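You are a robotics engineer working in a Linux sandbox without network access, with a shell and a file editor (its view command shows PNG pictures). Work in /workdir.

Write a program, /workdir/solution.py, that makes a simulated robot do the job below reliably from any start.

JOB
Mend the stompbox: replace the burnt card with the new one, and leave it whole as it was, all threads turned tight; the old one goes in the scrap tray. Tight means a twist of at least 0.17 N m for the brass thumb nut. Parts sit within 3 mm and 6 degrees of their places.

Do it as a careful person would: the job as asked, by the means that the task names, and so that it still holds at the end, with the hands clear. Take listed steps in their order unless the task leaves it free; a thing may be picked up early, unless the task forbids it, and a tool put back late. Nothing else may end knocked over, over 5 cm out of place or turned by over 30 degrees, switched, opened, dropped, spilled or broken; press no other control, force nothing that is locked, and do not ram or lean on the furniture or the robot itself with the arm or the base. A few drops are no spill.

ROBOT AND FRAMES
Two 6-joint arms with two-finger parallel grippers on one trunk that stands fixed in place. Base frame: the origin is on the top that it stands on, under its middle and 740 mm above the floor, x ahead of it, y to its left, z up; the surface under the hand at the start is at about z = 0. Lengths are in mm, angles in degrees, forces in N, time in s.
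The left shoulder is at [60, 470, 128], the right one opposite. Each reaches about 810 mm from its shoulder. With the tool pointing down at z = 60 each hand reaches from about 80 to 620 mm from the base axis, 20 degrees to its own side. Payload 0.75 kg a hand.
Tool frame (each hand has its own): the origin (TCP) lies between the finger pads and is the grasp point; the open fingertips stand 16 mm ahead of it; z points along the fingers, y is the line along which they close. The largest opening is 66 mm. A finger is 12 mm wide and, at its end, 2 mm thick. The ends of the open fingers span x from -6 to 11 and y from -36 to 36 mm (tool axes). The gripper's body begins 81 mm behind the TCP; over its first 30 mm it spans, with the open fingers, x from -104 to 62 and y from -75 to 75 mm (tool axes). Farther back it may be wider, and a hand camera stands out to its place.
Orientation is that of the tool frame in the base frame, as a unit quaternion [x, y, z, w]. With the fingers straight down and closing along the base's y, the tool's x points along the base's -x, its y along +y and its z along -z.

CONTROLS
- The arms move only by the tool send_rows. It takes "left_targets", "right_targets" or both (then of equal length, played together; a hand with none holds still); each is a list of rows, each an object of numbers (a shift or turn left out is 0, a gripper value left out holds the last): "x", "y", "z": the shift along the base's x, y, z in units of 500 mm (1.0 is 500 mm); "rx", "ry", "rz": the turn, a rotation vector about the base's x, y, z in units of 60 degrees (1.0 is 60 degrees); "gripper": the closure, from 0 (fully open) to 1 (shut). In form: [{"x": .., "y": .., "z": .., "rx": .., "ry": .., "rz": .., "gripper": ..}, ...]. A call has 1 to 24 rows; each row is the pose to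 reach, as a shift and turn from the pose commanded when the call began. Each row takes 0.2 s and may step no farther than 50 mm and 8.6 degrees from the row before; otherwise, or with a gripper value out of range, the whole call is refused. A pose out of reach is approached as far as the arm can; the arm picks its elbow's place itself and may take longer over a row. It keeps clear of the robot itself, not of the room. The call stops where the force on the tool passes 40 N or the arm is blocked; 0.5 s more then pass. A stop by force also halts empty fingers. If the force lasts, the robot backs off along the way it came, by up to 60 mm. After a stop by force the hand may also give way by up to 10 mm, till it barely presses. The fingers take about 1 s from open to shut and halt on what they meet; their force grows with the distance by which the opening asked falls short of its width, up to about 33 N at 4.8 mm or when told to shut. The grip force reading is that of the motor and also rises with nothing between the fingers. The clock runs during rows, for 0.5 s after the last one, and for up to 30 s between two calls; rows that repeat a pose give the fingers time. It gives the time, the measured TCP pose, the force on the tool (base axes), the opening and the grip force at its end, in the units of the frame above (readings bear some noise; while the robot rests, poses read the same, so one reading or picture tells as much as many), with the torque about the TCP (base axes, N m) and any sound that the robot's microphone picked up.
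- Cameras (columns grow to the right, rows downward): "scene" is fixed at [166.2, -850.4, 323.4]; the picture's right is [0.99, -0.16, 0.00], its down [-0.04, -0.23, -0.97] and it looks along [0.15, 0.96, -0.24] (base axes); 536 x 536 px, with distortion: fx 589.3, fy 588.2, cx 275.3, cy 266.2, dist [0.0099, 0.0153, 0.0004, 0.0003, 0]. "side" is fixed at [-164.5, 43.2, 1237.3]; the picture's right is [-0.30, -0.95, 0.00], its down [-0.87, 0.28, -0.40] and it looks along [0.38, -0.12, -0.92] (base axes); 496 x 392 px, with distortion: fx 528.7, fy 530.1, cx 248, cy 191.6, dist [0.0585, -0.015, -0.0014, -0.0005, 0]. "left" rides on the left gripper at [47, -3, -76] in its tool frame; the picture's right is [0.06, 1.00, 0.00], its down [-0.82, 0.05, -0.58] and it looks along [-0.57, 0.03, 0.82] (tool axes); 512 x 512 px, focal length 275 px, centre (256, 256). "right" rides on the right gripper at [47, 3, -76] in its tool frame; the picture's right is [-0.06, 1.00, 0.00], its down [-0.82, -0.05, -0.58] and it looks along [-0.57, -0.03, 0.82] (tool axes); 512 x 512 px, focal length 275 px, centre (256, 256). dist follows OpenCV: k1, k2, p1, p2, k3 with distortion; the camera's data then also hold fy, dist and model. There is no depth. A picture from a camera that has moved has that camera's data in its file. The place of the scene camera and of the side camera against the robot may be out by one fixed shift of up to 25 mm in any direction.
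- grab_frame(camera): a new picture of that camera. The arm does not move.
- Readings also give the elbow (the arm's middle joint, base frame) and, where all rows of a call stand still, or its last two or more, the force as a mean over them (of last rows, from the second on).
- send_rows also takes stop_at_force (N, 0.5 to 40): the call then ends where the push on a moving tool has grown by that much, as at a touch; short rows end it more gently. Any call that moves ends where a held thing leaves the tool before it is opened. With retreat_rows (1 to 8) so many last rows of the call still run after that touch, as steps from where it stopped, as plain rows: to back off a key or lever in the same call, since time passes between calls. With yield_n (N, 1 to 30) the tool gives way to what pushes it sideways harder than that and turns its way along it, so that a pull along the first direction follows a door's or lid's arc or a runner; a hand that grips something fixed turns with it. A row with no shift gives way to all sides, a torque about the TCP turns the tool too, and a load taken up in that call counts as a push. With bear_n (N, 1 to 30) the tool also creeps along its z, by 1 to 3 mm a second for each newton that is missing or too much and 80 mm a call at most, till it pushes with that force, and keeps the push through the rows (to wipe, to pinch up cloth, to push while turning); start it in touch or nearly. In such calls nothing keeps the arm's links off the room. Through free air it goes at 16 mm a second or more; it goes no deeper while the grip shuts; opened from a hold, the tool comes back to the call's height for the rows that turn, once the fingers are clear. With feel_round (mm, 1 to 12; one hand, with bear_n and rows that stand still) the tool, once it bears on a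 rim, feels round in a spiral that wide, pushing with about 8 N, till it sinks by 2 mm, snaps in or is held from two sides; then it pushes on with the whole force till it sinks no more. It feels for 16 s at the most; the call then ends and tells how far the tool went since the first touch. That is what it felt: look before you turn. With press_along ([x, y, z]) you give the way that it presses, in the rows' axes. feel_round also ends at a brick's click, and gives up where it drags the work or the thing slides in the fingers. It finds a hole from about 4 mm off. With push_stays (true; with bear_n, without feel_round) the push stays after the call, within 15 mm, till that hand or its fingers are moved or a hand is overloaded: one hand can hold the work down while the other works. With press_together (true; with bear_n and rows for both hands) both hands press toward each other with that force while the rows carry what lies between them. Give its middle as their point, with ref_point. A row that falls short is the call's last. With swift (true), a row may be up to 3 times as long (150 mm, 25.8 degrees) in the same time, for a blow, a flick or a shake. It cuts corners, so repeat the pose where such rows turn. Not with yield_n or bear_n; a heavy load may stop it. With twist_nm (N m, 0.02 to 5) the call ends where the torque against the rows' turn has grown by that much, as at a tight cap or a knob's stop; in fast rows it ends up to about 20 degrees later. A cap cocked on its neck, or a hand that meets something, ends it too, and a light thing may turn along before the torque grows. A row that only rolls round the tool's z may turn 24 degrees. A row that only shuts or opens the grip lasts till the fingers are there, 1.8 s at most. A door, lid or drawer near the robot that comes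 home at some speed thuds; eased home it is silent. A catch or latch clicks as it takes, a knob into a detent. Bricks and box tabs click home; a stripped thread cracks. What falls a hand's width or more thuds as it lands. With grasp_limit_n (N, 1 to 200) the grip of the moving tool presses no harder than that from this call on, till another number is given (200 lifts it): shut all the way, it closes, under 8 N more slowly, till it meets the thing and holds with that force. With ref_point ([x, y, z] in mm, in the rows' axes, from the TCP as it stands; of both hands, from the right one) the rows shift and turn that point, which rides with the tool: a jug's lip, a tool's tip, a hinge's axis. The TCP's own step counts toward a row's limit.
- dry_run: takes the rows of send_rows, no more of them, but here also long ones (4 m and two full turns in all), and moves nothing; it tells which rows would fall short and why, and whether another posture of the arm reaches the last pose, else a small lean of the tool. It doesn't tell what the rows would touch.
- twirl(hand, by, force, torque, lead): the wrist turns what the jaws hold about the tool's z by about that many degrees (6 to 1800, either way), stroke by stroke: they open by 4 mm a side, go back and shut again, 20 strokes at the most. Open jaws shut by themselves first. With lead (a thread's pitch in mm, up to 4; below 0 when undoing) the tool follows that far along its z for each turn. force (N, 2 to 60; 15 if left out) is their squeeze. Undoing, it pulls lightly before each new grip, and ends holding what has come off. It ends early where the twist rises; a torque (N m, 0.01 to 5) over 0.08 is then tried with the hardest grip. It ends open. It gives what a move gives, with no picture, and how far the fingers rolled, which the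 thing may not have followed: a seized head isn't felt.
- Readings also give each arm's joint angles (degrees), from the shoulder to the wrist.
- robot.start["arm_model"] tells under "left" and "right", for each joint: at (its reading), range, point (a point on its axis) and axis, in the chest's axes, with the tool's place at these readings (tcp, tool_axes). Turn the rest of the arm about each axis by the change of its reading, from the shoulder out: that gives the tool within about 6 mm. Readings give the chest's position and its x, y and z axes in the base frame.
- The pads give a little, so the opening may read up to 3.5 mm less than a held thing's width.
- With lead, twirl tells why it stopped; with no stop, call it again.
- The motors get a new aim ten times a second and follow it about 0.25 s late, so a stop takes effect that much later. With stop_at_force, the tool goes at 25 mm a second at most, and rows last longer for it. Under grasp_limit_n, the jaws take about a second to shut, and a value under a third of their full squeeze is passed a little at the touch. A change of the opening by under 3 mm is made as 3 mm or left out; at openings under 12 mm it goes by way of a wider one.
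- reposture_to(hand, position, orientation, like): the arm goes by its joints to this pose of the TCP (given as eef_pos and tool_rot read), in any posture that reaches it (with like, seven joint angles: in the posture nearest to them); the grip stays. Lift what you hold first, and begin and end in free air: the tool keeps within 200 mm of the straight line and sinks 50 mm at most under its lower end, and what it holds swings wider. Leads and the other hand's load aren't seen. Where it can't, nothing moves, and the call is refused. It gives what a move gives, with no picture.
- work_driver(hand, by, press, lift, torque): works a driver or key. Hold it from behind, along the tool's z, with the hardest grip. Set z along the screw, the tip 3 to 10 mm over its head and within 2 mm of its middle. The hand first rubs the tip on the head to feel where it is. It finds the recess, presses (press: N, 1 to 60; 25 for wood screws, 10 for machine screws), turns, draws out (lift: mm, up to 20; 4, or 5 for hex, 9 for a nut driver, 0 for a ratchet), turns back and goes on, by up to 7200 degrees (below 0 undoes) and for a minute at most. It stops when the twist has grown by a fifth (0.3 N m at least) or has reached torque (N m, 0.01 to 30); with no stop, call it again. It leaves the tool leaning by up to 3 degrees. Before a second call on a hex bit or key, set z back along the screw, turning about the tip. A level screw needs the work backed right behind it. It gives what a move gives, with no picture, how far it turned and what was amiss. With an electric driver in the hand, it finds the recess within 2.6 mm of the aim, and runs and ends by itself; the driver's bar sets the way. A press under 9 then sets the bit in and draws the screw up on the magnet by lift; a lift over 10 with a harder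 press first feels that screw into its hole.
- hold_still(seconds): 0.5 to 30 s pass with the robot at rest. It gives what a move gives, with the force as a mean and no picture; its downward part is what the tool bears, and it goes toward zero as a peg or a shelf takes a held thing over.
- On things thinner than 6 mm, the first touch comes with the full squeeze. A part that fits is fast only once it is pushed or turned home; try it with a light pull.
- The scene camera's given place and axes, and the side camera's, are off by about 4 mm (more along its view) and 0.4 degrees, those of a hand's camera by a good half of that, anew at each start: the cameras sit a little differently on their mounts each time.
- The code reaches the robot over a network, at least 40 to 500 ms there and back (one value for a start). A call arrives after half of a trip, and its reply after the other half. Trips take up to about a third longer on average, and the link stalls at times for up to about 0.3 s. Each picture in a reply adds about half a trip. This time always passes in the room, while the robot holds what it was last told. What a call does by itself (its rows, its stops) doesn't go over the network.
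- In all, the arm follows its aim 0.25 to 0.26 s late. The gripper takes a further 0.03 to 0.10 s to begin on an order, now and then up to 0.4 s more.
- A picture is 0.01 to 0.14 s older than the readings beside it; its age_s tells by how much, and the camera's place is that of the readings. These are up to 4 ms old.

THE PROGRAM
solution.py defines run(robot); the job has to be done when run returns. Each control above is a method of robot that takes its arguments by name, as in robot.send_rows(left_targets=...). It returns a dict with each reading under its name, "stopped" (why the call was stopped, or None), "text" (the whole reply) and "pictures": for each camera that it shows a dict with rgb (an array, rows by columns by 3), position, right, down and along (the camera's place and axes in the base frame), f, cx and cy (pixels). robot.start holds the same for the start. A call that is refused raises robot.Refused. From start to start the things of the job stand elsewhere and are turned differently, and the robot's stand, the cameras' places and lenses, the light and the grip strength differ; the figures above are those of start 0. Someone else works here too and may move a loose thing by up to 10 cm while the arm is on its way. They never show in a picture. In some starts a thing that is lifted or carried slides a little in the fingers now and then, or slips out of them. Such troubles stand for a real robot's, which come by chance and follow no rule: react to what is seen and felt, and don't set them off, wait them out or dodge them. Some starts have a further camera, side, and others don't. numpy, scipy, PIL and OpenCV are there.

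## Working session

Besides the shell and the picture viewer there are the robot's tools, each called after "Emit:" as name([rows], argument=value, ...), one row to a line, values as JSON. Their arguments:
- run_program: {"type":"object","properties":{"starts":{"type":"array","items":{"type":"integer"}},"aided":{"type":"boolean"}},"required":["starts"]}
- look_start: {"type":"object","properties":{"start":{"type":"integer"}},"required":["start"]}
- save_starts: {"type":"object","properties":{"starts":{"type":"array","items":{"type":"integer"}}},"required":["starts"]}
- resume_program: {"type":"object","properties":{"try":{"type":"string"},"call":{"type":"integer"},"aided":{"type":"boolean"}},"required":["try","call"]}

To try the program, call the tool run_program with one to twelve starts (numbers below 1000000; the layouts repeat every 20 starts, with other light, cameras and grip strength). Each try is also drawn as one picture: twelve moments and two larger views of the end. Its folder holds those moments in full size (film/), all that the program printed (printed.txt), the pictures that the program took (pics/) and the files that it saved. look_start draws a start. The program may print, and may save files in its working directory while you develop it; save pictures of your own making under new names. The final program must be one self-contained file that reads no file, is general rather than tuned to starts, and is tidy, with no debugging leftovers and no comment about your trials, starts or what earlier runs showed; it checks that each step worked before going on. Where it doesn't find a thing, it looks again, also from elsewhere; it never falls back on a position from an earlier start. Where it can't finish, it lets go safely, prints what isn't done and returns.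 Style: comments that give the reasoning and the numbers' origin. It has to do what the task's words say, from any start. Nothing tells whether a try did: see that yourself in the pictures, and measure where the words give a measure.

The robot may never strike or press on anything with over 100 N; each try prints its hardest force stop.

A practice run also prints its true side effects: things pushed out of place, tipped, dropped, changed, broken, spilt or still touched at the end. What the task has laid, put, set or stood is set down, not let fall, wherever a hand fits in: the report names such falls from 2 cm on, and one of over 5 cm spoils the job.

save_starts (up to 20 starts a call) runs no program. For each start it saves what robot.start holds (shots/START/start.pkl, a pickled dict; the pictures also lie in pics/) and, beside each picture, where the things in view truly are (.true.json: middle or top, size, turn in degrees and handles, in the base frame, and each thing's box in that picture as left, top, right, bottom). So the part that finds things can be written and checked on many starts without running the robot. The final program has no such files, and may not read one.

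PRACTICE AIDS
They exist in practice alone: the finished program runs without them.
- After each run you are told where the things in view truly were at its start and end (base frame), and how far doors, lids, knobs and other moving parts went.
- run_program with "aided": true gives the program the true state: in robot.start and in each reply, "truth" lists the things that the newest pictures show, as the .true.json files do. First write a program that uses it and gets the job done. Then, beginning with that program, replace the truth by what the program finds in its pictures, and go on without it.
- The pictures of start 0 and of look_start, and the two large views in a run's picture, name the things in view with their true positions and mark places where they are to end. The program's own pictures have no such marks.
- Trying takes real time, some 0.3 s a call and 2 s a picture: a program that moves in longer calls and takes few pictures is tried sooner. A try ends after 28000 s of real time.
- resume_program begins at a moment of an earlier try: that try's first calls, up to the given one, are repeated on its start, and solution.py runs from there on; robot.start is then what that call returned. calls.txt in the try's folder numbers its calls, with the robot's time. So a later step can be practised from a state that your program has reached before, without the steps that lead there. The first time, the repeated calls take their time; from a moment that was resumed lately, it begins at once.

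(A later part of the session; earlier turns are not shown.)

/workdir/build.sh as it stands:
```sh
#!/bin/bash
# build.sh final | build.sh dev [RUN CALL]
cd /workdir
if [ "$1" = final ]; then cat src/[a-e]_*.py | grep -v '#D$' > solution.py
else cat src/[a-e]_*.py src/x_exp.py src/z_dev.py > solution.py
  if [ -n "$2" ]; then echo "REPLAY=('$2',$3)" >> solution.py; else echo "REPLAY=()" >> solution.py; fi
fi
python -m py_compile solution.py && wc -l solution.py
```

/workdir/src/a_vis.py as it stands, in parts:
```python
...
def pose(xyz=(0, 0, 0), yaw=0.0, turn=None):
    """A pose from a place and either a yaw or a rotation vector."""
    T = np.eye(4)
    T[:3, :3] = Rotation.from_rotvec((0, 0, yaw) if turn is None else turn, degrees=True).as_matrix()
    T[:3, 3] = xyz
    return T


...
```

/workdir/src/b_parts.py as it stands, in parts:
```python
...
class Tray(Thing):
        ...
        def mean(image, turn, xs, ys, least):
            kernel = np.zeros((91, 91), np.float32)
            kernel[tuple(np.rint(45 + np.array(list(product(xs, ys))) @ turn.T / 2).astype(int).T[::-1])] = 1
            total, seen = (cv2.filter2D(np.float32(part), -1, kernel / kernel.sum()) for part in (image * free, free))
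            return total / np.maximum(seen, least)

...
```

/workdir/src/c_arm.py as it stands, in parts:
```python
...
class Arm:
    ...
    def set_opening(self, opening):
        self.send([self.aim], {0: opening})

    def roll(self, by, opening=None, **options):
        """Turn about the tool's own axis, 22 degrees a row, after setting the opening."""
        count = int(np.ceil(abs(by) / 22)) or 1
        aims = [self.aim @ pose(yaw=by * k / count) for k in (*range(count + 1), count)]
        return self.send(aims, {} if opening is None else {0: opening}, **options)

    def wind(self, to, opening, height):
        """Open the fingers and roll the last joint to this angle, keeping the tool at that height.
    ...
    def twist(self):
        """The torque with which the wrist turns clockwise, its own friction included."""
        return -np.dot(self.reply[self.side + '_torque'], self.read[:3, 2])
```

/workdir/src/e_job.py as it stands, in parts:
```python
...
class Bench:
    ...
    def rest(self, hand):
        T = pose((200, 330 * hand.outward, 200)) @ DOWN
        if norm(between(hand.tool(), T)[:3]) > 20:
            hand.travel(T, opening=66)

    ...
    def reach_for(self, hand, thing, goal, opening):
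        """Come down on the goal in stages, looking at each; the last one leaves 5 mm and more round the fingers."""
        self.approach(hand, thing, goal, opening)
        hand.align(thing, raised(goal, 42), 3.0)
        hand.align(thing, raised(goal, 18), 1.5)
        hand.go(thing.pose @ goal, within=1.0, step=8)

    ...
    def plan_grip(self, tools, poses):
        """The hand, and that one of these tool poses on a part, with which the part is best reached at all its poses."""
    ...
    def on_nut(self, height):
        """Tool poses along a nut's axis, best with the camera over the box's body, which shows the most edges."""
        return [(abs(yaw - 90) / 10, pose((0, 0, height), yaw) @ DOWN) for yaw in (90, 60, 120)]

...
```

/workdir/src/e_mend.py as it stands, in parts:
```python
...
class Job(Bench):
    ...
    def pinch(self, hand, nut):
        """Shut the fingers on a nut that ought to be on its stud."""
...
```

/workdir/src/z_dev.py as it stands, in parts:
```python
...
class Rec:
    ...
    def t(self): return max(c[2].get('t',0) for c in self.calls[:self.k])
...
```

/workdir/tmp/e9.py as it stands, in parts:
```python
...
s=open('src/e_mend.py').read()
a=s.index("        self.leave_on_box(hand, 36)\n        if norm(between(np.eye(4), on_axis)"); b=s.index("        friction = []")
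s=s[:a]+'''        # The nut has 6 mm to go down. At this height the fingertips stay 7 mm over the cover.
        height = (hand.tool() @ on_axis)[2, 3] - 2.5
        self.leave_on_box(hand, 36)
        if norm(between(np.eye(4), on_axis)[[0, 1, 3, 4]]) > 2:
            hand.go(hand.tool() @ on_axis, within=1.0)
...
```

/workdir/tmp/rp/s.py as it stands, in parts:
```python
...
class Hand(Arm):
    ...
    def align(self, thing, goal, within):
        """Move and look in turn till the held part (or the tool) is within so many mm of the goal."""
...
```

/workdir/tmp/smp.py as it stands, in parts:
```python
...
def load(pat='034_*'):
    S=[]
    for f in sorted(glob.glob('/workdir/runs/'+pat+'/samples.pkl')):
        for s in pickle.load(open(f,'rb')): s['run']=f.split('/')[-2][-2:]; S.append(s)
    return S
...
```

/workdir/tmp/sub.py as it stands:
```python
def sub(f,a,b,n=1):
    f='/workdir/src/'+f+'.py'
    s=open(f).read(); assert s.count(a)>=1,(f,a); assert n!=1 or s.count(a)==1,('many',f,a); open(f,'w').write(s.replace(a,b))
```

```bash
cd /workdir && cat > src/x_exp.py <<'EOF'

def experiment(job):
    for nut in job.nuts:
        seat=job.seats[nut]
        hand,tool=job.plan_grip(job.on_nut(24.5),[job.box.pose@seat])
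        job.reach_for(hand,job.box,seat@tool,36); hand.align(job.box,seat@tool,1.1)
        hand.wind(150,36,hand.read[2,3]); fr=[]; tw=[]; yaws=[]
        for _ in range(9): hand.roll(-3); fr.append(hand.twist())
        job.pinch(hand,nut)
        for _ in range(16):
            hand.roll(-2); tw.append(hand.twist()-np.mean(fr[1:]))
            yaws.append([int(t['yaw']) for t in hand.reply.get('truth',[]) if t['name'] in('brass thumb nut','stompbox')])
        print('UNDO friction %.2f'%np.mean(fr[1:]),np.array(tw).round(2),yaws[::3])
        hand.set_opening(36); job.rest(hand)
SEED=0
def DROP(part,S): return None
EOF
tail -2 runs/041_start68/calls.txt; ./build.sh dev 041_start68 545; grep "tight " runs/041_start68/log.txt | cut -c1-200
```

```text
544 947.3 s grab_frame
545 950.1 s send_rows
1880 solution.py
420 tight [0.09 0.13 0.1  0.11 0.14 0.07 0.09 0.12 0.13] 34 [0.08 0.03 0.06 0.11 0.1  0.17 0.2  0.2  0.25 0.27]
420 tight  [406.8  90.1  70.7] f [-1.3, 0.0, -0.7] tq -0.38 w 23.4 32.8 q6 21.6 lag -1.06  stompbox 345,79,29/-139/0 brass thu 409,91,55/52/0 brass thu 253,-29,9/101/0
539 tight [0.08 0.08 0.05 0.09 0.09 0.05 0.09 0.08 0.07] 36 [0.06 0.08 0.05 0.06 0.13 0.14 0.18 0.23 0.27 0.33]
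539 tight  [318.9  13.6  69.9] f [-1.6, 0.0, 0.5] tq -0.40 w 23.4 32.6 q6 15.3 lag -0.81  stompbox 342,77,29/-140/0 brass thu 406,88,55/51/0 brass thu 320,16,55/63/0
```

Emit:
resume_program(try="runs/041_start68", call=545, aided=true)

```text
start 68: the program ran to its end; ended at 1087 s after 88 calls; force stops 0; side effects: none; picture: runs/042_start68/film.png
truly, at the start (base frame, mm): stompbox middle [344.0, 72.0, 29.0], turned -139.0 degrees; stompbox cover middle [366.0, 47.0, 28.0], turned -139.0 degrees; new card middle [303.0, 274.0, 22.0], turned -109.0 degrees; brass thumb nut middle [408.0, 84.0, 55.0], turned -139.0 degrees; brass thumb nut middle [323.0, 10.0, 55.0], turned -139.0 degrees; scrap tray top [292.0, -156.0, 4.0], turned -80.0 degrees; spares board middle [292.0, 278.0, 8.0], turned -109.0 degrees; scrap tray middle [292.0, -156.0, 13.0], turned -80.0 degrees; stompbox leaflet middle [573.0, 29.0, 133.0], turned -91.0 degrees; red synth plug middle [270.0, 505.0, 7.0], turned -90.0 degrees; red synth lead middle [386.0, 518.0, 2.0]; red synth plug middle [270.0, 530.0, 7.0], turned -90.0 degrees; yellow synth plug middle [270.0, 552.0, 7.0], turned -90.0 degrees; yellow synth lead middle [386.0, 564.0, 2.0]; yellow synth plug middle [270.0, 576.0, 7.0], turned -90.0 degrees
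truly, at the end (base frame, mm): stompbox middle [342.0, 77.0, 29.0], turned -140.0 degrees; stompbox cover middle [363.0, 51.0, 28.0], turned -140.0 degrees; new card middle [363.0, 51.0, 22.0], turned -140.0 degrees; brass thumb nut middle [406.0, 87.0, 55.0], turned 83.0 degrees; brass thumb nut middle [320.0, 16.0, 55.0], turned 94.0 degrees; burnt card middle [297.0, -162.0, 17.0], turned -80.0 degrees; scrap tray top [292.0, -156.0, 4.0], turned -80.0 degrees; blue synth plug middle [270.0, -406.0, 7.0], turned -90.0 degrees; spares board middle [292.0, 278.0, 8.0], turned -109.0 degrees; blue synth plug middle [270.0, -431.0, 7.0], turned -90.0 degrees; green synth plug middle [270.0, -452.0, 7.0], turned -90.0 degrees; green synth plug middle [270.0, -477.0, 7.0], turned -90.0 degrees; white synth plug middle [270.0, -498.0, 7.0], turned -90.0 degrees; red synth plug middle [270.0, 505.0, 7.0], turned -90.0 degrees; scrap tray middle [292.0, -156.0, 13.0], turned -80.0 degrees; white synth plug middle [270.0, -523.0, 7.0], turned -90.0 degrees
The stompbox is mended.
UNDO friction -0.09 [-0.25 -0.2  -0.16 -0.12 -0.17 -0.1  -0.1  -0.05 -0.06 -0.06 -0.08 -0.05 -0.04 -0.08 -0.05 -0.01] [[-140, 52, 62], [-140, 58, 62], [-140, 65, 62], [-140, 71, 62], [-140, 77, 62], [-140, 83, 62]]
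UNDO friction -0.09 [-0.25 -0.21 -0.25 -0.17 -0.18 -0.14 -0.16 -0.05 -0.1  -0.06 -0.05 -0.04 -0.03 -0.06  0.01 -0.06] [[-140, 83, 64], [-140, 83, 70], [-140, 83, 76], [-140, 83, 82], [-140, 83, 88], [-140, 83, 94]]
```

```bash
cd /workdir && cat > tmp/t64.py <<'EOF'
import pickle,sys,glob,re,numpy as np
np.set_printoptions(linewidth=200,precision=2,suppress=True)
for d in sorted(glob.glob('/workdir/runs/'+sys.argv[1]+'*')):
    c=pickle.load(open(d+'/calls.pkl','rb')); L=open(d+'/log.txt').read().split('\n')
    for l in L:
        m=re.match(r'(\d+) tight \[([^\]]*)\] (\d+) \[([^\]]*)\]',l)
        if not m: continue
        k=int(m[1]); tw=np.array(m[4].split(),float); s='left' if 'left_targets' in c[k][1] else 'right'
        p=np.array(c[k][2][s+'_eef_pos'])
        def st(j):
            T=c[j][2]['truth']; b=[t for t in T if t['name']=='stompbox'][0]; n=min([t for t in T if t['name']=='brass thumb nut'],key=lambda t:np.linalg.norm(np.array(t['centre'])-p))
            return b['yaw'],n['yaw']-b['yaw']
        S=np.array([st(j) for j in range(k-8,k+1)])
        print(d[-2:],s[0],'fr %.2f'%np.mean(np.array(m[2].split(),float)),(tw[-9:]*100).astype(int),'box %.0f'%(S[-1,0]-S[0,0]),'nut',(-(np.diff(S[:,1])+180)%360-180).round(0).astype(int),'F',c[k][2][s+'_finger_force'])
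EOF
python tmp/t64.py 041
```

```text
60 r fr 0.08 [ 7  5 16 15 19 23 25 23 34] box 0 nut [3 3 3 2 3 2 1 2] F 32.9
60 r fr 0.06 [ 6  8  6 10 20 16 25 23 35] box 0 nut [3 3 3 2 4 2 3 1] F 33.3
61 l fr 0.10 [ 8 12 10 10 10 22 19 26 27] box 0 nut [2 3 3 3 3 2 2 1] F 33.6
61 r fr 0.12 [ 5  7  9 10 12 17 23 24 30] box -1 nut [2 3 2 1 2 2 2 3] F 33.5
62 l fr 0.10 [ 8  7 10 10 16 19 22 23 28] box 0 nut [3 3 3 3 3 2 3 2] F 33.0
62 r fr 0.12 [11  8  7 11 20 21 23 28 30] box 0 nut [3 3 3 3 3 2 2 2] F 33.2
63 l fr 0.09 [ 4  7  9 16 24 23 22 26 35] box 0 nut [3 3 2 3 2 2 2 2] F 32.9
63 l fr 0.08 [-1  7  6  3 18 19 22 23 27] box 0 nut [3 3 3 3 2 2 1 3] F 32.8
64 l fr 0.11 [ 9  0  8  6 14 17 20 33 36] box -1 nut [4 3 3 1 3 4 1 3] F 33.0
64 r fr 0.11 [ 7  4  1  6 18 15 24 23 31] box 0 nut [4 3 2 3 3 3 2 2] F 32.6
65 l fr 0.07 [ 6  6  7  8 10 14 20 27 28] box 0 nut [3 3 3 3 3 3 2 3] F 33.0
65 l fr 0.07 [10  6 11 11 16 18 22 32 28] box 0 nut [3 3 3 3 3 3 3 2] F 33.2
66 l fr 0.11 [ 3  8  9 13 14 18 24 22 32] box 0 nut [3 3 3 3 3 2 3 1] F 32.9
66 r fr 0.12 [-2  2  5 11 12 18 20 27 27] box 0 nut [3 3 3 3 2 3 1 2] F 33.1
67 l fr 0.08 [ 8 11 10 16 16 16 28 24 31] box 0 nut [2 3 3 4 2 3 1 2] F 33.7
67 r fr 0.11 [ 5  7  8 11 14 16 22 28 31] box 0 nut [2 3 3 3 3 3 1 3] F 33.0
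68 l fr 0.11 [ 3  6 11 10 17 20 20 25 27] box 0 nut [3 3 3 3 3 2 2 2] F 32.8
68 l fr 0.08 [ 8  5  6 13 14 18 23 27 33] box 0 nut [3 3 3 2 3 4 2 2] F 32.6
69 l fr 0.08 [12  7  8 12 19 17 28 25 32] box 0 nut [3 3 3 2 3 3 1 2] F 33.2
69 l fr 0.08 [ 3  7 10 12 13 13 19 24 31] box 0 nut [3 3 3 3 3 3 2 2] F 33.3
70 l fr 0.10 [ 6 14 11 14 17 19 23 24 31] box 0 nut [3 3 3 3 2 3 3 2] F 32.6
70 r fr 0.11 [11  7  5  8 11 12 18 28 27] box 0 nut [3 3 3 3 3 2 3 2] F 33.2
71 l fr 0.10 [ 6  9  7 19 21 16 25 28 25] box 0 nut [3 3 2 3 3 2 1 2] F 33.1
71 r fr 0.11 [10  6 12 12 18 13 25 32 34] box 0 nut [3 1 2 2 2 2 3 2] F 33.5
```

```bash
cd /workdir && cat > src/x_exp.py <<'EOF'

def experiment(job): pass
SEED=0
def DROP(part,S): return None
EOF
PYTHONPATH=tmp python - <<'EOF'
from sub import sub
sub('d_hand',"so it is put 3.5 mm off:","so it is put 5 mm off:")
sub('d_hand',"(0 if self.part.period else 3.5)","(0 if self.part.period else 5)")
sub('e_mend','''each adds 0.08 N m once the nut is down. Tells whether it is tight.

        Stopping when three readings average 0.24 N m over the wrist's friction leaves about 0.3: well over the
        0.17 asked and under the 0.36 at which the pads slip.
''','''each adds 0.04 N m once the nut is down. Tells whether it is tight.

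        Stopping when three readings average 0.27 N m over the wrist's friction leaves about 0.31: well over the 0.17
        asked, even without the thread's drag of 0.06. Eight that average 0.2 will do if the pads or the box slip first.
''')
sub('e_mend',"> 3 * 0.24 or","> 3 * 0.27 or")
EOF
cat src/a_vis.py
```

```text
from contextlib import suppress
from itertools import product

import cv2
import numpy as np
from numpy.linalg import norm
from scipy.ndimage import maximum_filter1d
from scipy.spatial.transform import Rotation


class Setback(Exception):
    """A step didn't work. The hands are cleared, and it is begun again."""


# ---------------------------------------------------------------- poses (4 x 4; mm and degrees)

def pose(xyz=(0, 0, 0), yaw=0.0, turn=None):
    """A pose from a place and either a yaw or a rotation vector."""
    T = np.eye(4)
    T[:3, :3] = Rotation.from_rotvec((0, 0, yaw) if turn is None else turn, degrees=True).as_matrix()
    T[:3, 3] = xyz
    return T


def inv(T):
    out = np.eye(4)
    out[:3, :3] = T[:3, :3].T
    out[:3, 3] = -T[:3, :3].T @ T[:3, 3]
    return out


def apply(T, points):
    return np.asarray(points, float) @ T[:3, :3].T + T[:3, 3]


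def between(A, B):
    """The shift and the turn (a rotation vector), both in base axes, that lead from pose A to pose B."""
    return np.r_[B[:3, 3] - A[:3, 3], Rotation.from_matrix(B[:3, :3] @ A[:3, :3].T).as_rotvec(degrees=True)]


def moved_by(T, change):
    out = pose(turn=change[3:]) @ T
    out[:3, 3] = T[:3, 3] + change[:3]
    return out


def turned(T, turn):
    return moved_by(T, np.r_[0, 0, 0, turn])


def raised(T, by):
    return pose((0, 0, by)) @ T


def yaw_of(T):
    return np.degrees(np.arctan2(T[1, 0] - T[0, 1], T[0, 0] + T[1, 1]))


def righting(T):
    """The turn that brings the z axis of T upright."""
    axis = np.cross(T[:3, 2], [0, 0, 1])
    return np.degrees(np.arctan2(norm(axis), T[2, 2])) * axis / (norm(axis) + 1e-9)


def levelled(T, about=(0, 0, 0)):
    """T, turned upright about one of its own points."""
    T = T @ pose(about)
    return turned(T, righting(T)) @ pose(np.negative(about))


def wrap(angle, period=360.0):
    return (angle + period / 2) % period - period / 2


DOWN = pose(turn=(0, 180, 0))

# ---------------------------------------------------------------- shapes

# Typical colours of the parts in the hands' pictures. Shiny faces mirror the room, so their colour is unknown.
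COLOURS = {
    'table': (125, 121, 107), 'orange': (175, 88, 43), 'black': (36, 33, 30), 'brass': (135, 100, 36),
    'green': (47, 85, 47), 'white': (205, 202, 180), 'wood': (182, 150, 100), 'pale': (150, 143, 130),
    'yellow': (195, 153, 55), 'blue': (42, 66, 105), 'cream': (200, 185, 145), 'plate': (108, 104, 98),
    'tarnish': (102, 88, 48), 'burnt': (60, 48, 33), 'singed': (128, 117, 91),
    'glint': (245, 220, 125), 'bore': (26, 18, 8), 'unknown': (0, 0, 0),
}
NAMES = list(COLOURS)
UNKNOWN = NAMES.index('unknown')


def shade_free(rgb):
    """Log colour as two hue axes and a brightness axis; the last counts little, as shadows change it."""
    axes = np.array([[0.71, -0.71, 0.0], [0.41, 0.41, -0.82], [0.2, 0.2, 0.2]], np.float32)
    return np.log(np.asarray(rgb, np.float32) + 12.0) @ axes.T


PALETTE = shade_free([COLOURS[name] for name in NAMES])


class Solid:
    """A convex body between two level outlines (counter-clockwise), with its faces and edges.

    Its outline is searched for no farther off than scope (mm), so that it isn't mixed up with a like neighbour.
    """

    def __init__(self, low, high, colour, scope=np.inf):
        low, high = np.asarray(low, float), np.asarray(high, float)
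        self.low, self.high, n = low, high, len(low)
        ring, after = np.arange(n), (np.arange(n) + 1) % n
        normals = np.vstack([np.cross(low[after] - low, high - low),
                             np.cross(high[1] - high[0], high[2] - high[1]),
                             -np.cross(low[1] - low[0], low[2] - low[1])])
        self.normals = normals / norm(normals, axis=1, keepdims=True)
        self.offsets = np.sum(self.normals * np.vstack([low, high[:1], low[:1]]), axis=1)
        self.starts = np.vstack([high, low, low])
        self.ends = np.vstack([high[after], low[after], high])
        self.faces = np.c_[np.tile(ring, 3), np.r_[np.full(n, n), np.full(n, n + 1), (ring - 1) % n]]
        self.middle = np.vstack([low, high]).mean(axis=0)
        self.radius = norm(np.vstack([low, high]) - self.middle, axis=1).max()
        self.colour = NAMES.index(colour)
        self.scope = scope


def block(x, y, long, wide, z0, z1, colour, scope=np.inf, bevel=0.0):
    """A block whose top is smaller than its foot by bevel on every side."""
    corners = np.array([[-1, -1, 0], [1, -1, 0], [1, 1, 0], [-1, 1, 0]])
    half = np.array([long / 2, wide / 2, 0])
    return Solid(corners * half + [x, y, z0], corners * (half - bevel) + [x, y, z1], colour, scope)


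def drum(x, y, r0, r1, z0, z1, colour, scope=np.inf):
    """A round body, as a prism of 20 sides that lie as much inside the circle as outside it."""
    a = np.radians(np.arange(0, 360, 18))
    ring = 1.006 * np.c_[np.cos(a), np.sin(a), 0 * a]
    return Solid(r0 * ring + [x, y, z0], r1 * ring + [x, y, z1], colour, scope)


def placed(shape, T, scope=np.inf):
    return [Solid(apply(T, solid.low), apply(T, solid.high), NAMES[solid.colour], min(solid.scope, scope)) for solid in shape]


def cast(shape, eyes, rays, depth, colour):
    """Lower depth and set colour wherever a ray meets a solid of the shape sooner."""
    eyes = np.broadcast_to(eyes, rays.shape)
    length2 = np.sum(rays * rays, axis=1)
    for solid in shape:
        to = solid.middle - eyes
        near = np.flatnonzero(np.sum(to * to, axis=1) - np.sum(rays * to, axis=1) ** 2 / length2 < solid.radius ** 2)
        if len(near):
            slope = rays[near] @ solid.normals.T
            slope[np.abs(slope) < 1e-9] = 1e-9
            t = (solid.offsets - eyes[near] @ solid.normals.T) / slope
            enter = np.where(slope < 0, t, 0).max(axis=1)
            hit = (enter < np.where(slope >= 0, t, 1e6).min(axis=1)) & (enter < depth[near])
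            depth[near[hit]], colour[near[hit]] = enter[hit], solid.colour


def swatches(shape, counts):
    """Spots of the shape as seen from above, so many of each colour; 'table' spots lie within 12 mm round it."""
    corners = np.vstack([solid.starts for solid in shape])
    spots = np.random.default_rng(0).uniform(corners.min(axis=0) - 12, corners.max(axis=0) + 12, (8000, 3))
    spots[:, 2] = 200
    depth, colour = np.full(len(spots), 1e6), np.zeros(len(spots), int)
    cast(shape, spots, np.tile([0.0, 0.0, -1.0], (len(spots), 1)), depth, colour)
    spots[:, 2] = np.where(depth < 1e6, 200 - depth, corners[:, 2].max() / 2)
    return {name: spots[colour == NAMES.index(name)][:count] for name, count in counts.items()}


# ---------------------------------------------------------------- fitting a shape to a picture

class Fit:
    """A fitted pose, the share and number of outline points that found their edge, and the pose's spread."""

    def __init__(self, T, share=0.0, count=0, spread=(np.inf,) * 6):
        self.T, self.share, self.count, self.spread = T, share, count, np.array(spread)


class View:
    """A picture of a hand's camera. All poses given to it are in the camera's frame.

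    front lists what the hand brings into the picture (its fingers and its part), as pairs of shape and pose.
    """

    def __init__(self, picture):
        self.f, self.centre = picture['f'], np.array([picture['cx'], picture['cy']]) - 0.5
        self.size = np.array(picture['rgb'].shape[1::-1])
        self.smooth = cv2.GaussianBlur(picture['rgb'].astype(np.float32), (0, 0), 0.6)
        self.logs, self.likes = shade_free(cv2.GaussianBlur(self.smooth, (0, 0), 1.2)), {}
        self.read = pose(picture['position'])
        u, _, vt = np.linalg.svd(np.array([picture['right'], picture['down'], picture['along']]).T)
        self.read[:3, :3] = u @ vt
        self.front = []

    def scene(self, things):
        return [(thing.shape, inv(self.pose) @ thing.pose) for thing in things]

    def pixels(self, points):
        return points[..., :2] / np.maximum(points[..., 2:], 1e-3) * self.f + self.centre

    def within(self, pixels, margin):
        return np.all((pixels > margin) & (pixels < self.size - 1 - margin), axis=-1)

    def sample(self, pixels):
        x, y = np.moveaxis(pixels.astype(np.float32), -1, 0)
        return cv2.remap(self.smooth, x, y, cv2.INTER_LINEAR, borderMode=cv2.BORDER_REPLICATE)

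    def cast(self, pixels, scene):
        """Depth and colour of the nearest solid of the scene at each pixel."""
        rays = np.c_[(pixels - self.centre) / self.f, np.ones(len(pixels))]
        depth, colour = np.full(len(pixels), 1e6), np.zeros(len(pixels), int)
        for shape, T in scene:
            cast(shape, inv(T)[:3, 3], rays @ T[:3, :3], depth, colour)
        return depth, colour

    def clear(self):
        """For each pixel, whether the hand leaves it free; the picture's border counts as hidden."""
        x, y = np.meshgrid(np.arange(4, self.size[0], 8), np.arange(4, self.size[1], 8))
        free = (self.cast(np.c_[x.ravel(), y.ravel()], self.front)[0] > 1e5).reshape(x.shape)
        free = cv2.resize(free.astype(np.float32), tuple(map(int, self.size))) > 0.8
        free[[0, -1]] = free[:, [0, -1]] = False
        return free

    def likeness(self, name):
        """For each pixel, how like that colour it is, from 0 to 1."""
        if name not in self.likes:
            # The light's cast changes a hue by about 0.05 and a shadow the brightness by up to 0.4;
            # a sheen pales a colour by up to a third of its distance from the table's grey.
            colour = PALETTE[NAMES.index(name)]
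            a, b = (colour - PALETTE[0])[:2]
            vivid = np.hypot(a, b)
            axes = np.array([[a, b, 0], [-b, a, 0], [0, 0, vivid]]) / vivid
            spread = [0.12 + 0.25 * vivid, 0.11, dict(white=0.22, cream=0.22, burnt=0.22, black=0.3).get(name, 0.45)]
            apart = norm((self.logs - colour) @ axes.T / spread, axis=2)
            self.likes[name] = np.clip(2 - apart, 0, 1)
            if name == 'brass':
                self.likes[name] = np.maximum(self.likes[name], self.likeness('glint'))
        return self.likes[name]

    def search(self, spots, T, radius, turn, step):
        """Scores and poses, best first, at which the picture shows the spots' colours, shifting in T's plane.

        The first colour is the part's own: 'table' and 'black' spots may show any other. Bare table scores below 0.
        """
        free, own = self.clear(), self.likeness(next(iter(spots)))
        votes = {name: np.dstack([0.15 - own if name in ('table', 'black') else self.likeness(name) - 0.45,
                                  np.ones_like(own)]) * free[..., None] for name in spots}
        size = max(norm(points[:, :2], axis=1).max() for points in spots.values())
        shifts = np.mgrid[-radius:radius + 0.1:step, -radius:radius + 0.1:step, 0:1].reshape(3, -1).T @ T[:3, :3].T
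        if radius > size:
            shifts = shifts[self.within(self.pixels(T[:3, 3] + shifts), 0)]
        yaws = np.linspace(-turn, turn, 1 + 2 * int(np.ceil(np.radians(turn) * size / step / 1.3)))
        sums = np.zeros((len(yaws), len(shifts), 2))
        for total, yaw in zip(sums, yaws):
            for name, points in spots.items():
                at = self.pixels((apply(T @ pose(yaw=yaw), points) + shifts[:, None]).astype(np.float32))
                at = np.clip(np.rint(at), 0, self.size - 1).astype(int)
                total += votes[name][at[..., 1], at[..., 0]].sum(axis=1)
        found, best = [], sums[..., 0].max(axis=0)
        while len(found) < 3 and best.max(initial=0) > 0:
            k = best.argmax()
            j = sums[:, k, 0].argmax()
            # The score is the mean over the spots in sight, reckoned as half of them at least.
            found.append((best[k] / max(sums[j, k, 1], sum(map(len, spots.values())) / 2), pose(shifts[k]) @ T @ pose(yaw=yaws[j])))
            best[norm(shifts - shifts[k], axis=1) < size] = 0
        return found

    def outline(self, shape, T, others, reach):
        """Points 3 px apart on the shape's visible outlines, the normal at each and the colour step across it."""
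        eye = inv(T)[:3, 3]
        points, along, middles = [np.zeros((0, 3))], [np.zeros((0, 3))], [np.zeros((0, 3))]
        for solid in shape:
            scale = self.f / norm(solid.middle - eye)
            if solid.colour == UNKNOWN or solid.scope * scale < max(reach - 2, 2.5):
                continue
            facing = solid.normals @ eye > solid.offsets
            rim = facing[solid.faces[:, 0]] != facing[solid.faces[:, 1]]
            a, b = solid.starts[rim], solid.ends[rim]
            length = norm(b - a, axis=1)
            count = np.floor(length * scale / 3 + 0.7).astype(int)
            edge = np.repeat(np.arange(len(a)), count)
            share = (np.arange(len(edge)) - np.repeat(np.cumsum(count) - count, count) + 0.5) / count[edge]
            points.append(a[edge] + share[:, None] * (b - a)[edge])
            along.append((b - a)[edge] / length[edge, None])
            middles.append(np.tile(solid.middle, (len(edge), 1)))
        points, along, middles = np.vstack(points), np.vstack(along), np.vstack(middles)
        seen = apply(T, points)
        at = self.pixels(seen)
        tangent = self.pixels(apply(T, points + 0.1 * along)) - at
        normal = tangent[:, ::-1] * [1, -1] / (norm(tangent, axis=1, keepdims=True) + 1e-9)
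        normal *= np.sign(np.sum(normal * (at - self.pixels(apply(T, middles))), axis=1))[:, None]
        keep = self.within(at, 4) & (seen[:, 2] > 20)
        points, seen, at, normal = points[keep], seen[keep], at[keep], normal[keep]
        # Only a plain step counts: one colour for some 1.5 px on either side, and nothing in front.
        probes = np.vstack([at + s * normal for s in (-0.05, -1.2, 0.3, 1.8)])
        depth, colour = (v.reshape(4, -1) for v in self.cast(probes, [(shape, T), *others, *self.front]))
        step = PALETTE[colour[2]] - PALETTE[colour[0]]
        keep = ((np.minimum(depth[0], depth[2]) > seen[:, 2] - 1.5) & (colour[0] == colour[1])
                & (colour[2] == colour[3]) & np.all(colour != UNKNOWN, axis=0) & (norm(step, axis=1) > 0.12))
        return points[keep], normal[keep], step[keep]

    def edges(self, at, normal, step, reach):
        """How far along its normal each expected edge is found, and how clearly (1: as expected)."""
        s = np.arange(-reach - 2.0, reach + 2.1, 0.5)
        tangent = normal[:, ::-1] * [1, -1]
        line = at[:, None] + s[None, :, None] * normal[:, None]
        rgb = sum(self.sample(line + k * tangent[:, None]) for k in (-1, 0, 1)) / 3
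        logs = shade_free(rgb)
        size = norm(step, axis=1)[:, None]
        change = logs[:, 7:-1] - logs[:, 1:-7]
        match = np.einsum('nsk,nk->ns', change, step) / size
        astray = np.sqrt(np.maximum(np.sum(change ** 2, axis=2) - match ** 2, 0))
        clear = (match - 0.6 * astray) / size
        s = s[4:-4]
        best = np.argmax(np.minimum(clear, 0.6 + 0.2 * clear) * (1 - 0.4 * (s / reach) ** 2), axis=1)
        rows = np.arange(len(at))
        # The log picks the edge but shifts it to the dark side; the mean place of the plain change doesn't.
        window = np.clip(best[:, None] + 4 + np.arange(-4, 5), 0, rgb.shape[1] - 1)
        local = rgb[rows[:, None], window]
        rise = np.maximum(np.einsum('nsk,nk->ns', np.diff(local, axis=1), local[:, -1] - local[:, 0]), 0) ** 2
        return s[best] + rise @ (np.arange(8) * 0.5 - 1.75) / (rise.sum(axis=1) + 1e-9), clear[rows, best]

    def fit(self, shape, T, slack, reaches, pivot, others=()):
        """Move the shape from T till its outlines lie on the picture's edges, searched within each reach (px).

        slack is how far T may be out (mm along and degrees about the shape's axes, at pivot).
        """
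        start, moved = T @ pose(pivot), np.zeros(6)
        prior = np.diag(1 / np.square(np.array(slack, float)))
        result = Fit(T)
        for reach in reaches:
            points, normal, step = self.outline(shape, T, others, reach)
            if len(points) < 12:
                result = Fit(T)
                continue
            at = self.pixels(apply(T, points))
            offset, clear = self.edges(at, normal, step, reach)
            found = at + offset[:, None] * normal
            trust = np.clip((clear - 0.12) / 0.3, 0, 1)
            for scale in np.geomspace(reach / 2, max(reach / 8, 0.4), 5):
                seen = apply(T, points)
                miss = np.sum((found - self.pixels(seen)) * normal, axis=1)
                pull = np.c_[normal, -np.sum(normal * seen[:, :2], axis=1) / seen[:, 2]] * self.f / seen[:, 2:]
                pull = pull @ start[:3, :3]
                lever = (seen - apply(T, pivot)) @ start[:3, :3]
                J = np.c_[pull, np.radians(np.cross(lever, pull))]
                # Neighbours share their errors, so a point counts as 1.5 px of noise.
                weight = trust / (1 + (miss / scale) ** 2) ** 2 / 1.5 ** 2
                H = J.T @ (J * weight[:, None]) + prior
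                moved += np.linalg.solve(H, J.T @ (weight * miss) - prior @ moved)
                T = start @ pose(moved[:3], turn=moved[3:]) @ pose(-np.asarray(pivot, float))
            good = (clear > 0.2) & (np.abs(miss) < 1.0)
            result = Fit(T, good.mean(), int(good.sum()), np.sqrt(np.diag(np.linalg.inv(H))))
            result.dbg = (points, normal, found, trust, miss, good)  #D
        return result
```

```bash
cd /workdir && ./build.sh final && awk 'length>120 {print length": "FNR": "$0}' solution.py | cut -c1-175; python - <<'EOF'
import ast,re
s=open('/workdir/solution.py').read(); t=ast.parse(s)
names=[n.name for n in ast.walk(t) if isinstance(n,(ast.FunctionDef,ast.ClassDef))]+[x.id for n in t.body if isinstance(n,ast.Assign) for x in n.targets if isinstance(x,ast.Name)]
print('unused:',[n for n in set(names) if len(re.findall(r'\b'+n+r'\b',s))<2])
for f in ast.walk(t):
    if isinstance(f,ast.FunctionDef):
        st={x.id for x in ast.walk(f) if isinstance(x,ast.Name) and isinstance(x.ctx,ast.Store)}|{a.arg for a in f.args.args}
        ld={x.id for x in ast.walk(f) if isinstance(x,ast.Name) and isinstance(x.ctx,ast.Load)}
        if st-ld-{'_','self'}: print(f.name,st-ld-{'_','self'})
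at=set(re.findall(r'self\.(\w+)',s)); print([a for a in at if len(re.findall(r'\.'+a+r'\b',s))<2 and a not in names])
for c in ['table','orange','black','brass','green','white','wood','pale','yellow','blue','cream','plate','tarnish','burnt','singed','glint','bore']: print(c,s.count("'%s'"%c),end='; ')
EOF
```

```text
1756 solution.py
126: 139:     return [Solid(apply(T, solid.low), apply(T, solid.high), NAMES[solid.colour], min(solid.scope, scope)) for solid in shape]
132: 263:             found.append((best[k] / max(sums[j, k, 1], sum(map(len, spots.values())) / 2), pose(shifts[k]) @ T @ pose(yaw=yaws[j])))
129: 378:     SOCKET += [block(0, 33 + 7.1 * sign, 57, 2.7, 14.8, 16, 'cream', 2), block(27.1 * sign, 33, 2.7, 11.5, 14.8, 16, 'cream', 2)]
129: 389: NUT_WHOLE = [drum(0, 0, 8.4, 8.4, 0, 5, 'brass'), drum(0, 0, 12.4, 12.4, 5, 16.5, 'brass'), drum(0, 0, 3, 3, -0.1, 16.6, 'bore')]
125: 394:                          block(0, 2.1, 21.7, 17.7, 25.2, 25.3, 'pale', 2), block(0, 2.1, 9.1, 17.9, 25.3, 25.5, 'yellow', 3),
121: 415:     A loose part also has its whole shape, and its grips: a point, the axis along which the fingers close, and the width.
124: 425:         self.shape, self.spots = shape, {name: spots for name, spots in swatches(shape, self.colours).items() if len(spots)}
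126: 478:         A straight fall and other upright poses are tried as well. An upright card leans by up to 32 degrees on its connector.
124: 504:         """If its top and its hole fit as level circles, the nut stands one way up or the other; else the answer is None."""
124: 522:             shifted = [view.fit(self.shape, fit.T @ pose((x, 0, 0)), slack, (5, 3, 2), self.pivot, others) for x in (-8, 8)]
123: 554:             edges = cv2.dilate(np.clip(steep - 2 * steep[..., ::-1] - 0.5, 0, 1), np.ones((3, 3))) * (1 - vivid[..., None])
121: 596:         """The clearance, or the distance from the robot's trunk if that is less; the robot keeps 75 mm from its axis."""
123: 625:         """For each colour and pixel, how much better that colour explains it than the known things do; and their depth."""
129: 627:         depth, expected = (image.reshape(x.shape) for image in view.cast(np.c_[x.ravel(), y.ravel()], view.scene(relief.things)))
147: 630:         known = np.maximum((1 - cv2.dilate(np.float32(sharp), np.ones((25, 25)))) * (norm((view.logs - PALETTE[0])[..., :2], axis=2) < 0.25), 0.45)
123: 659:                 seen = self.spots[k] @ (R @ np.float32(view.pose[:3, :3])) + np.float32(apply(inv(view.pose), at))[:, None]
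125: 664:                 worth += self.areas[k] * np.sum((vote - doubt[:, None]) / np.maximum(np.sum(seen ** 2, axis=2), 1e4), axis=1)
123: 685:         turns = Rotation.from_rotvec(tilts) * Rotation.from_rotvec(self.rng.uniform(-np.pi, np.pi, (count, 1)) * [0, 0, 1])
131: 734:         return pose(reply[self.side + '_eef_pos'], turn=Rotation.from_quat(reply[self.side + '_tool_rot']).as_rotvec(degrees=True))
123: 799:             rows = [dict(zip(('x', 'y', 'z', 'rx', 'ry', 'rz'), map(float, between(self.aim, T) / ([500] * 3 + [60] * 3))))
127: 822:         """Joint angles from here straight to the goal, step mm apart at most; the wrist rolls the way that its stops allow."""
126: 829:             path.append(self.solve(moved_by(self.read, change * k / count), np.r_[path[-1][:5], start[5]]) + roll * k / count)
124: 909:             fit = view.fit(shape, inv(pose(shift) @ self.given), (3, 3, 3, 0.3, 0.3, 0.3), (10, 6, 4, 2), self.given[:3, 3])
128: 986:                 tries = [self.part.fit(view, T @ pose((x, 0, z * depth)), (12, 8, 5, 3, 2), (5, 5, 5 * depth, 6, 10, 6), others)
130: 1027:             self.lean += self.swing(self.read).T @ righting(self.tool() @ self.mount @ fit.T) / (1 + np.sum(fit.spread[3:5] ** 2))
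121: 1254:         """The hand, and that one of these tool poses on a part, with which the part is best reached at all its poses."""
121: 1266:         return [(abs(pitch), pose(part.grips[0][0], turn=(0, pitch, 0)) @ pose(yaw=yaw) @ DOWN @ pose(np.negative(PADS)))
125: 1306:         relief, points = self.relief(hand.part, 20), np.vstack([apply(hand.grip, hand.part.bounds), hand_points(hand.width)])
129: 1342:             if apply(near @ inv(hand.grip), hand_points(hand.width))[:, 2].min() > apply(near, hand.part.bounds)[:, 2].min() - 1:
122: 1385:         """Search round where the part was lost, and look closely at whatever is like it. Gives the hand that found it."""
121: 1461:         # Tilting the tool shifts it by up to 6 mm against its readings, so the part is measured once more from close by.
123: 1596:         self.set_down(hand, min(places, key=lambda T: abs(wrap(yaw_of(T) - yaw_of(source))) + abs(hand.roll_at(T @ tool))))
127: 1613:             stud = hand.view.fit(STUD, box @ seat, (1, 1, 0.01, 0.01, 0.01, 0.01), (4, 3, 2), (0, 0, 0), [(COVER, box @ SEAT)])
unused: []
search {'total'}
fit_card {'sunk'}
fit_nut {'sunk'}
[]
table 5; orange 5; black 7; brass 6; green 2; white 3; wood 2; pale 2; yellow 2; blue 2; cream 3; plate 4; tarnish 2; burnt 2; singed 2; glint 2; bore 3; 
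```

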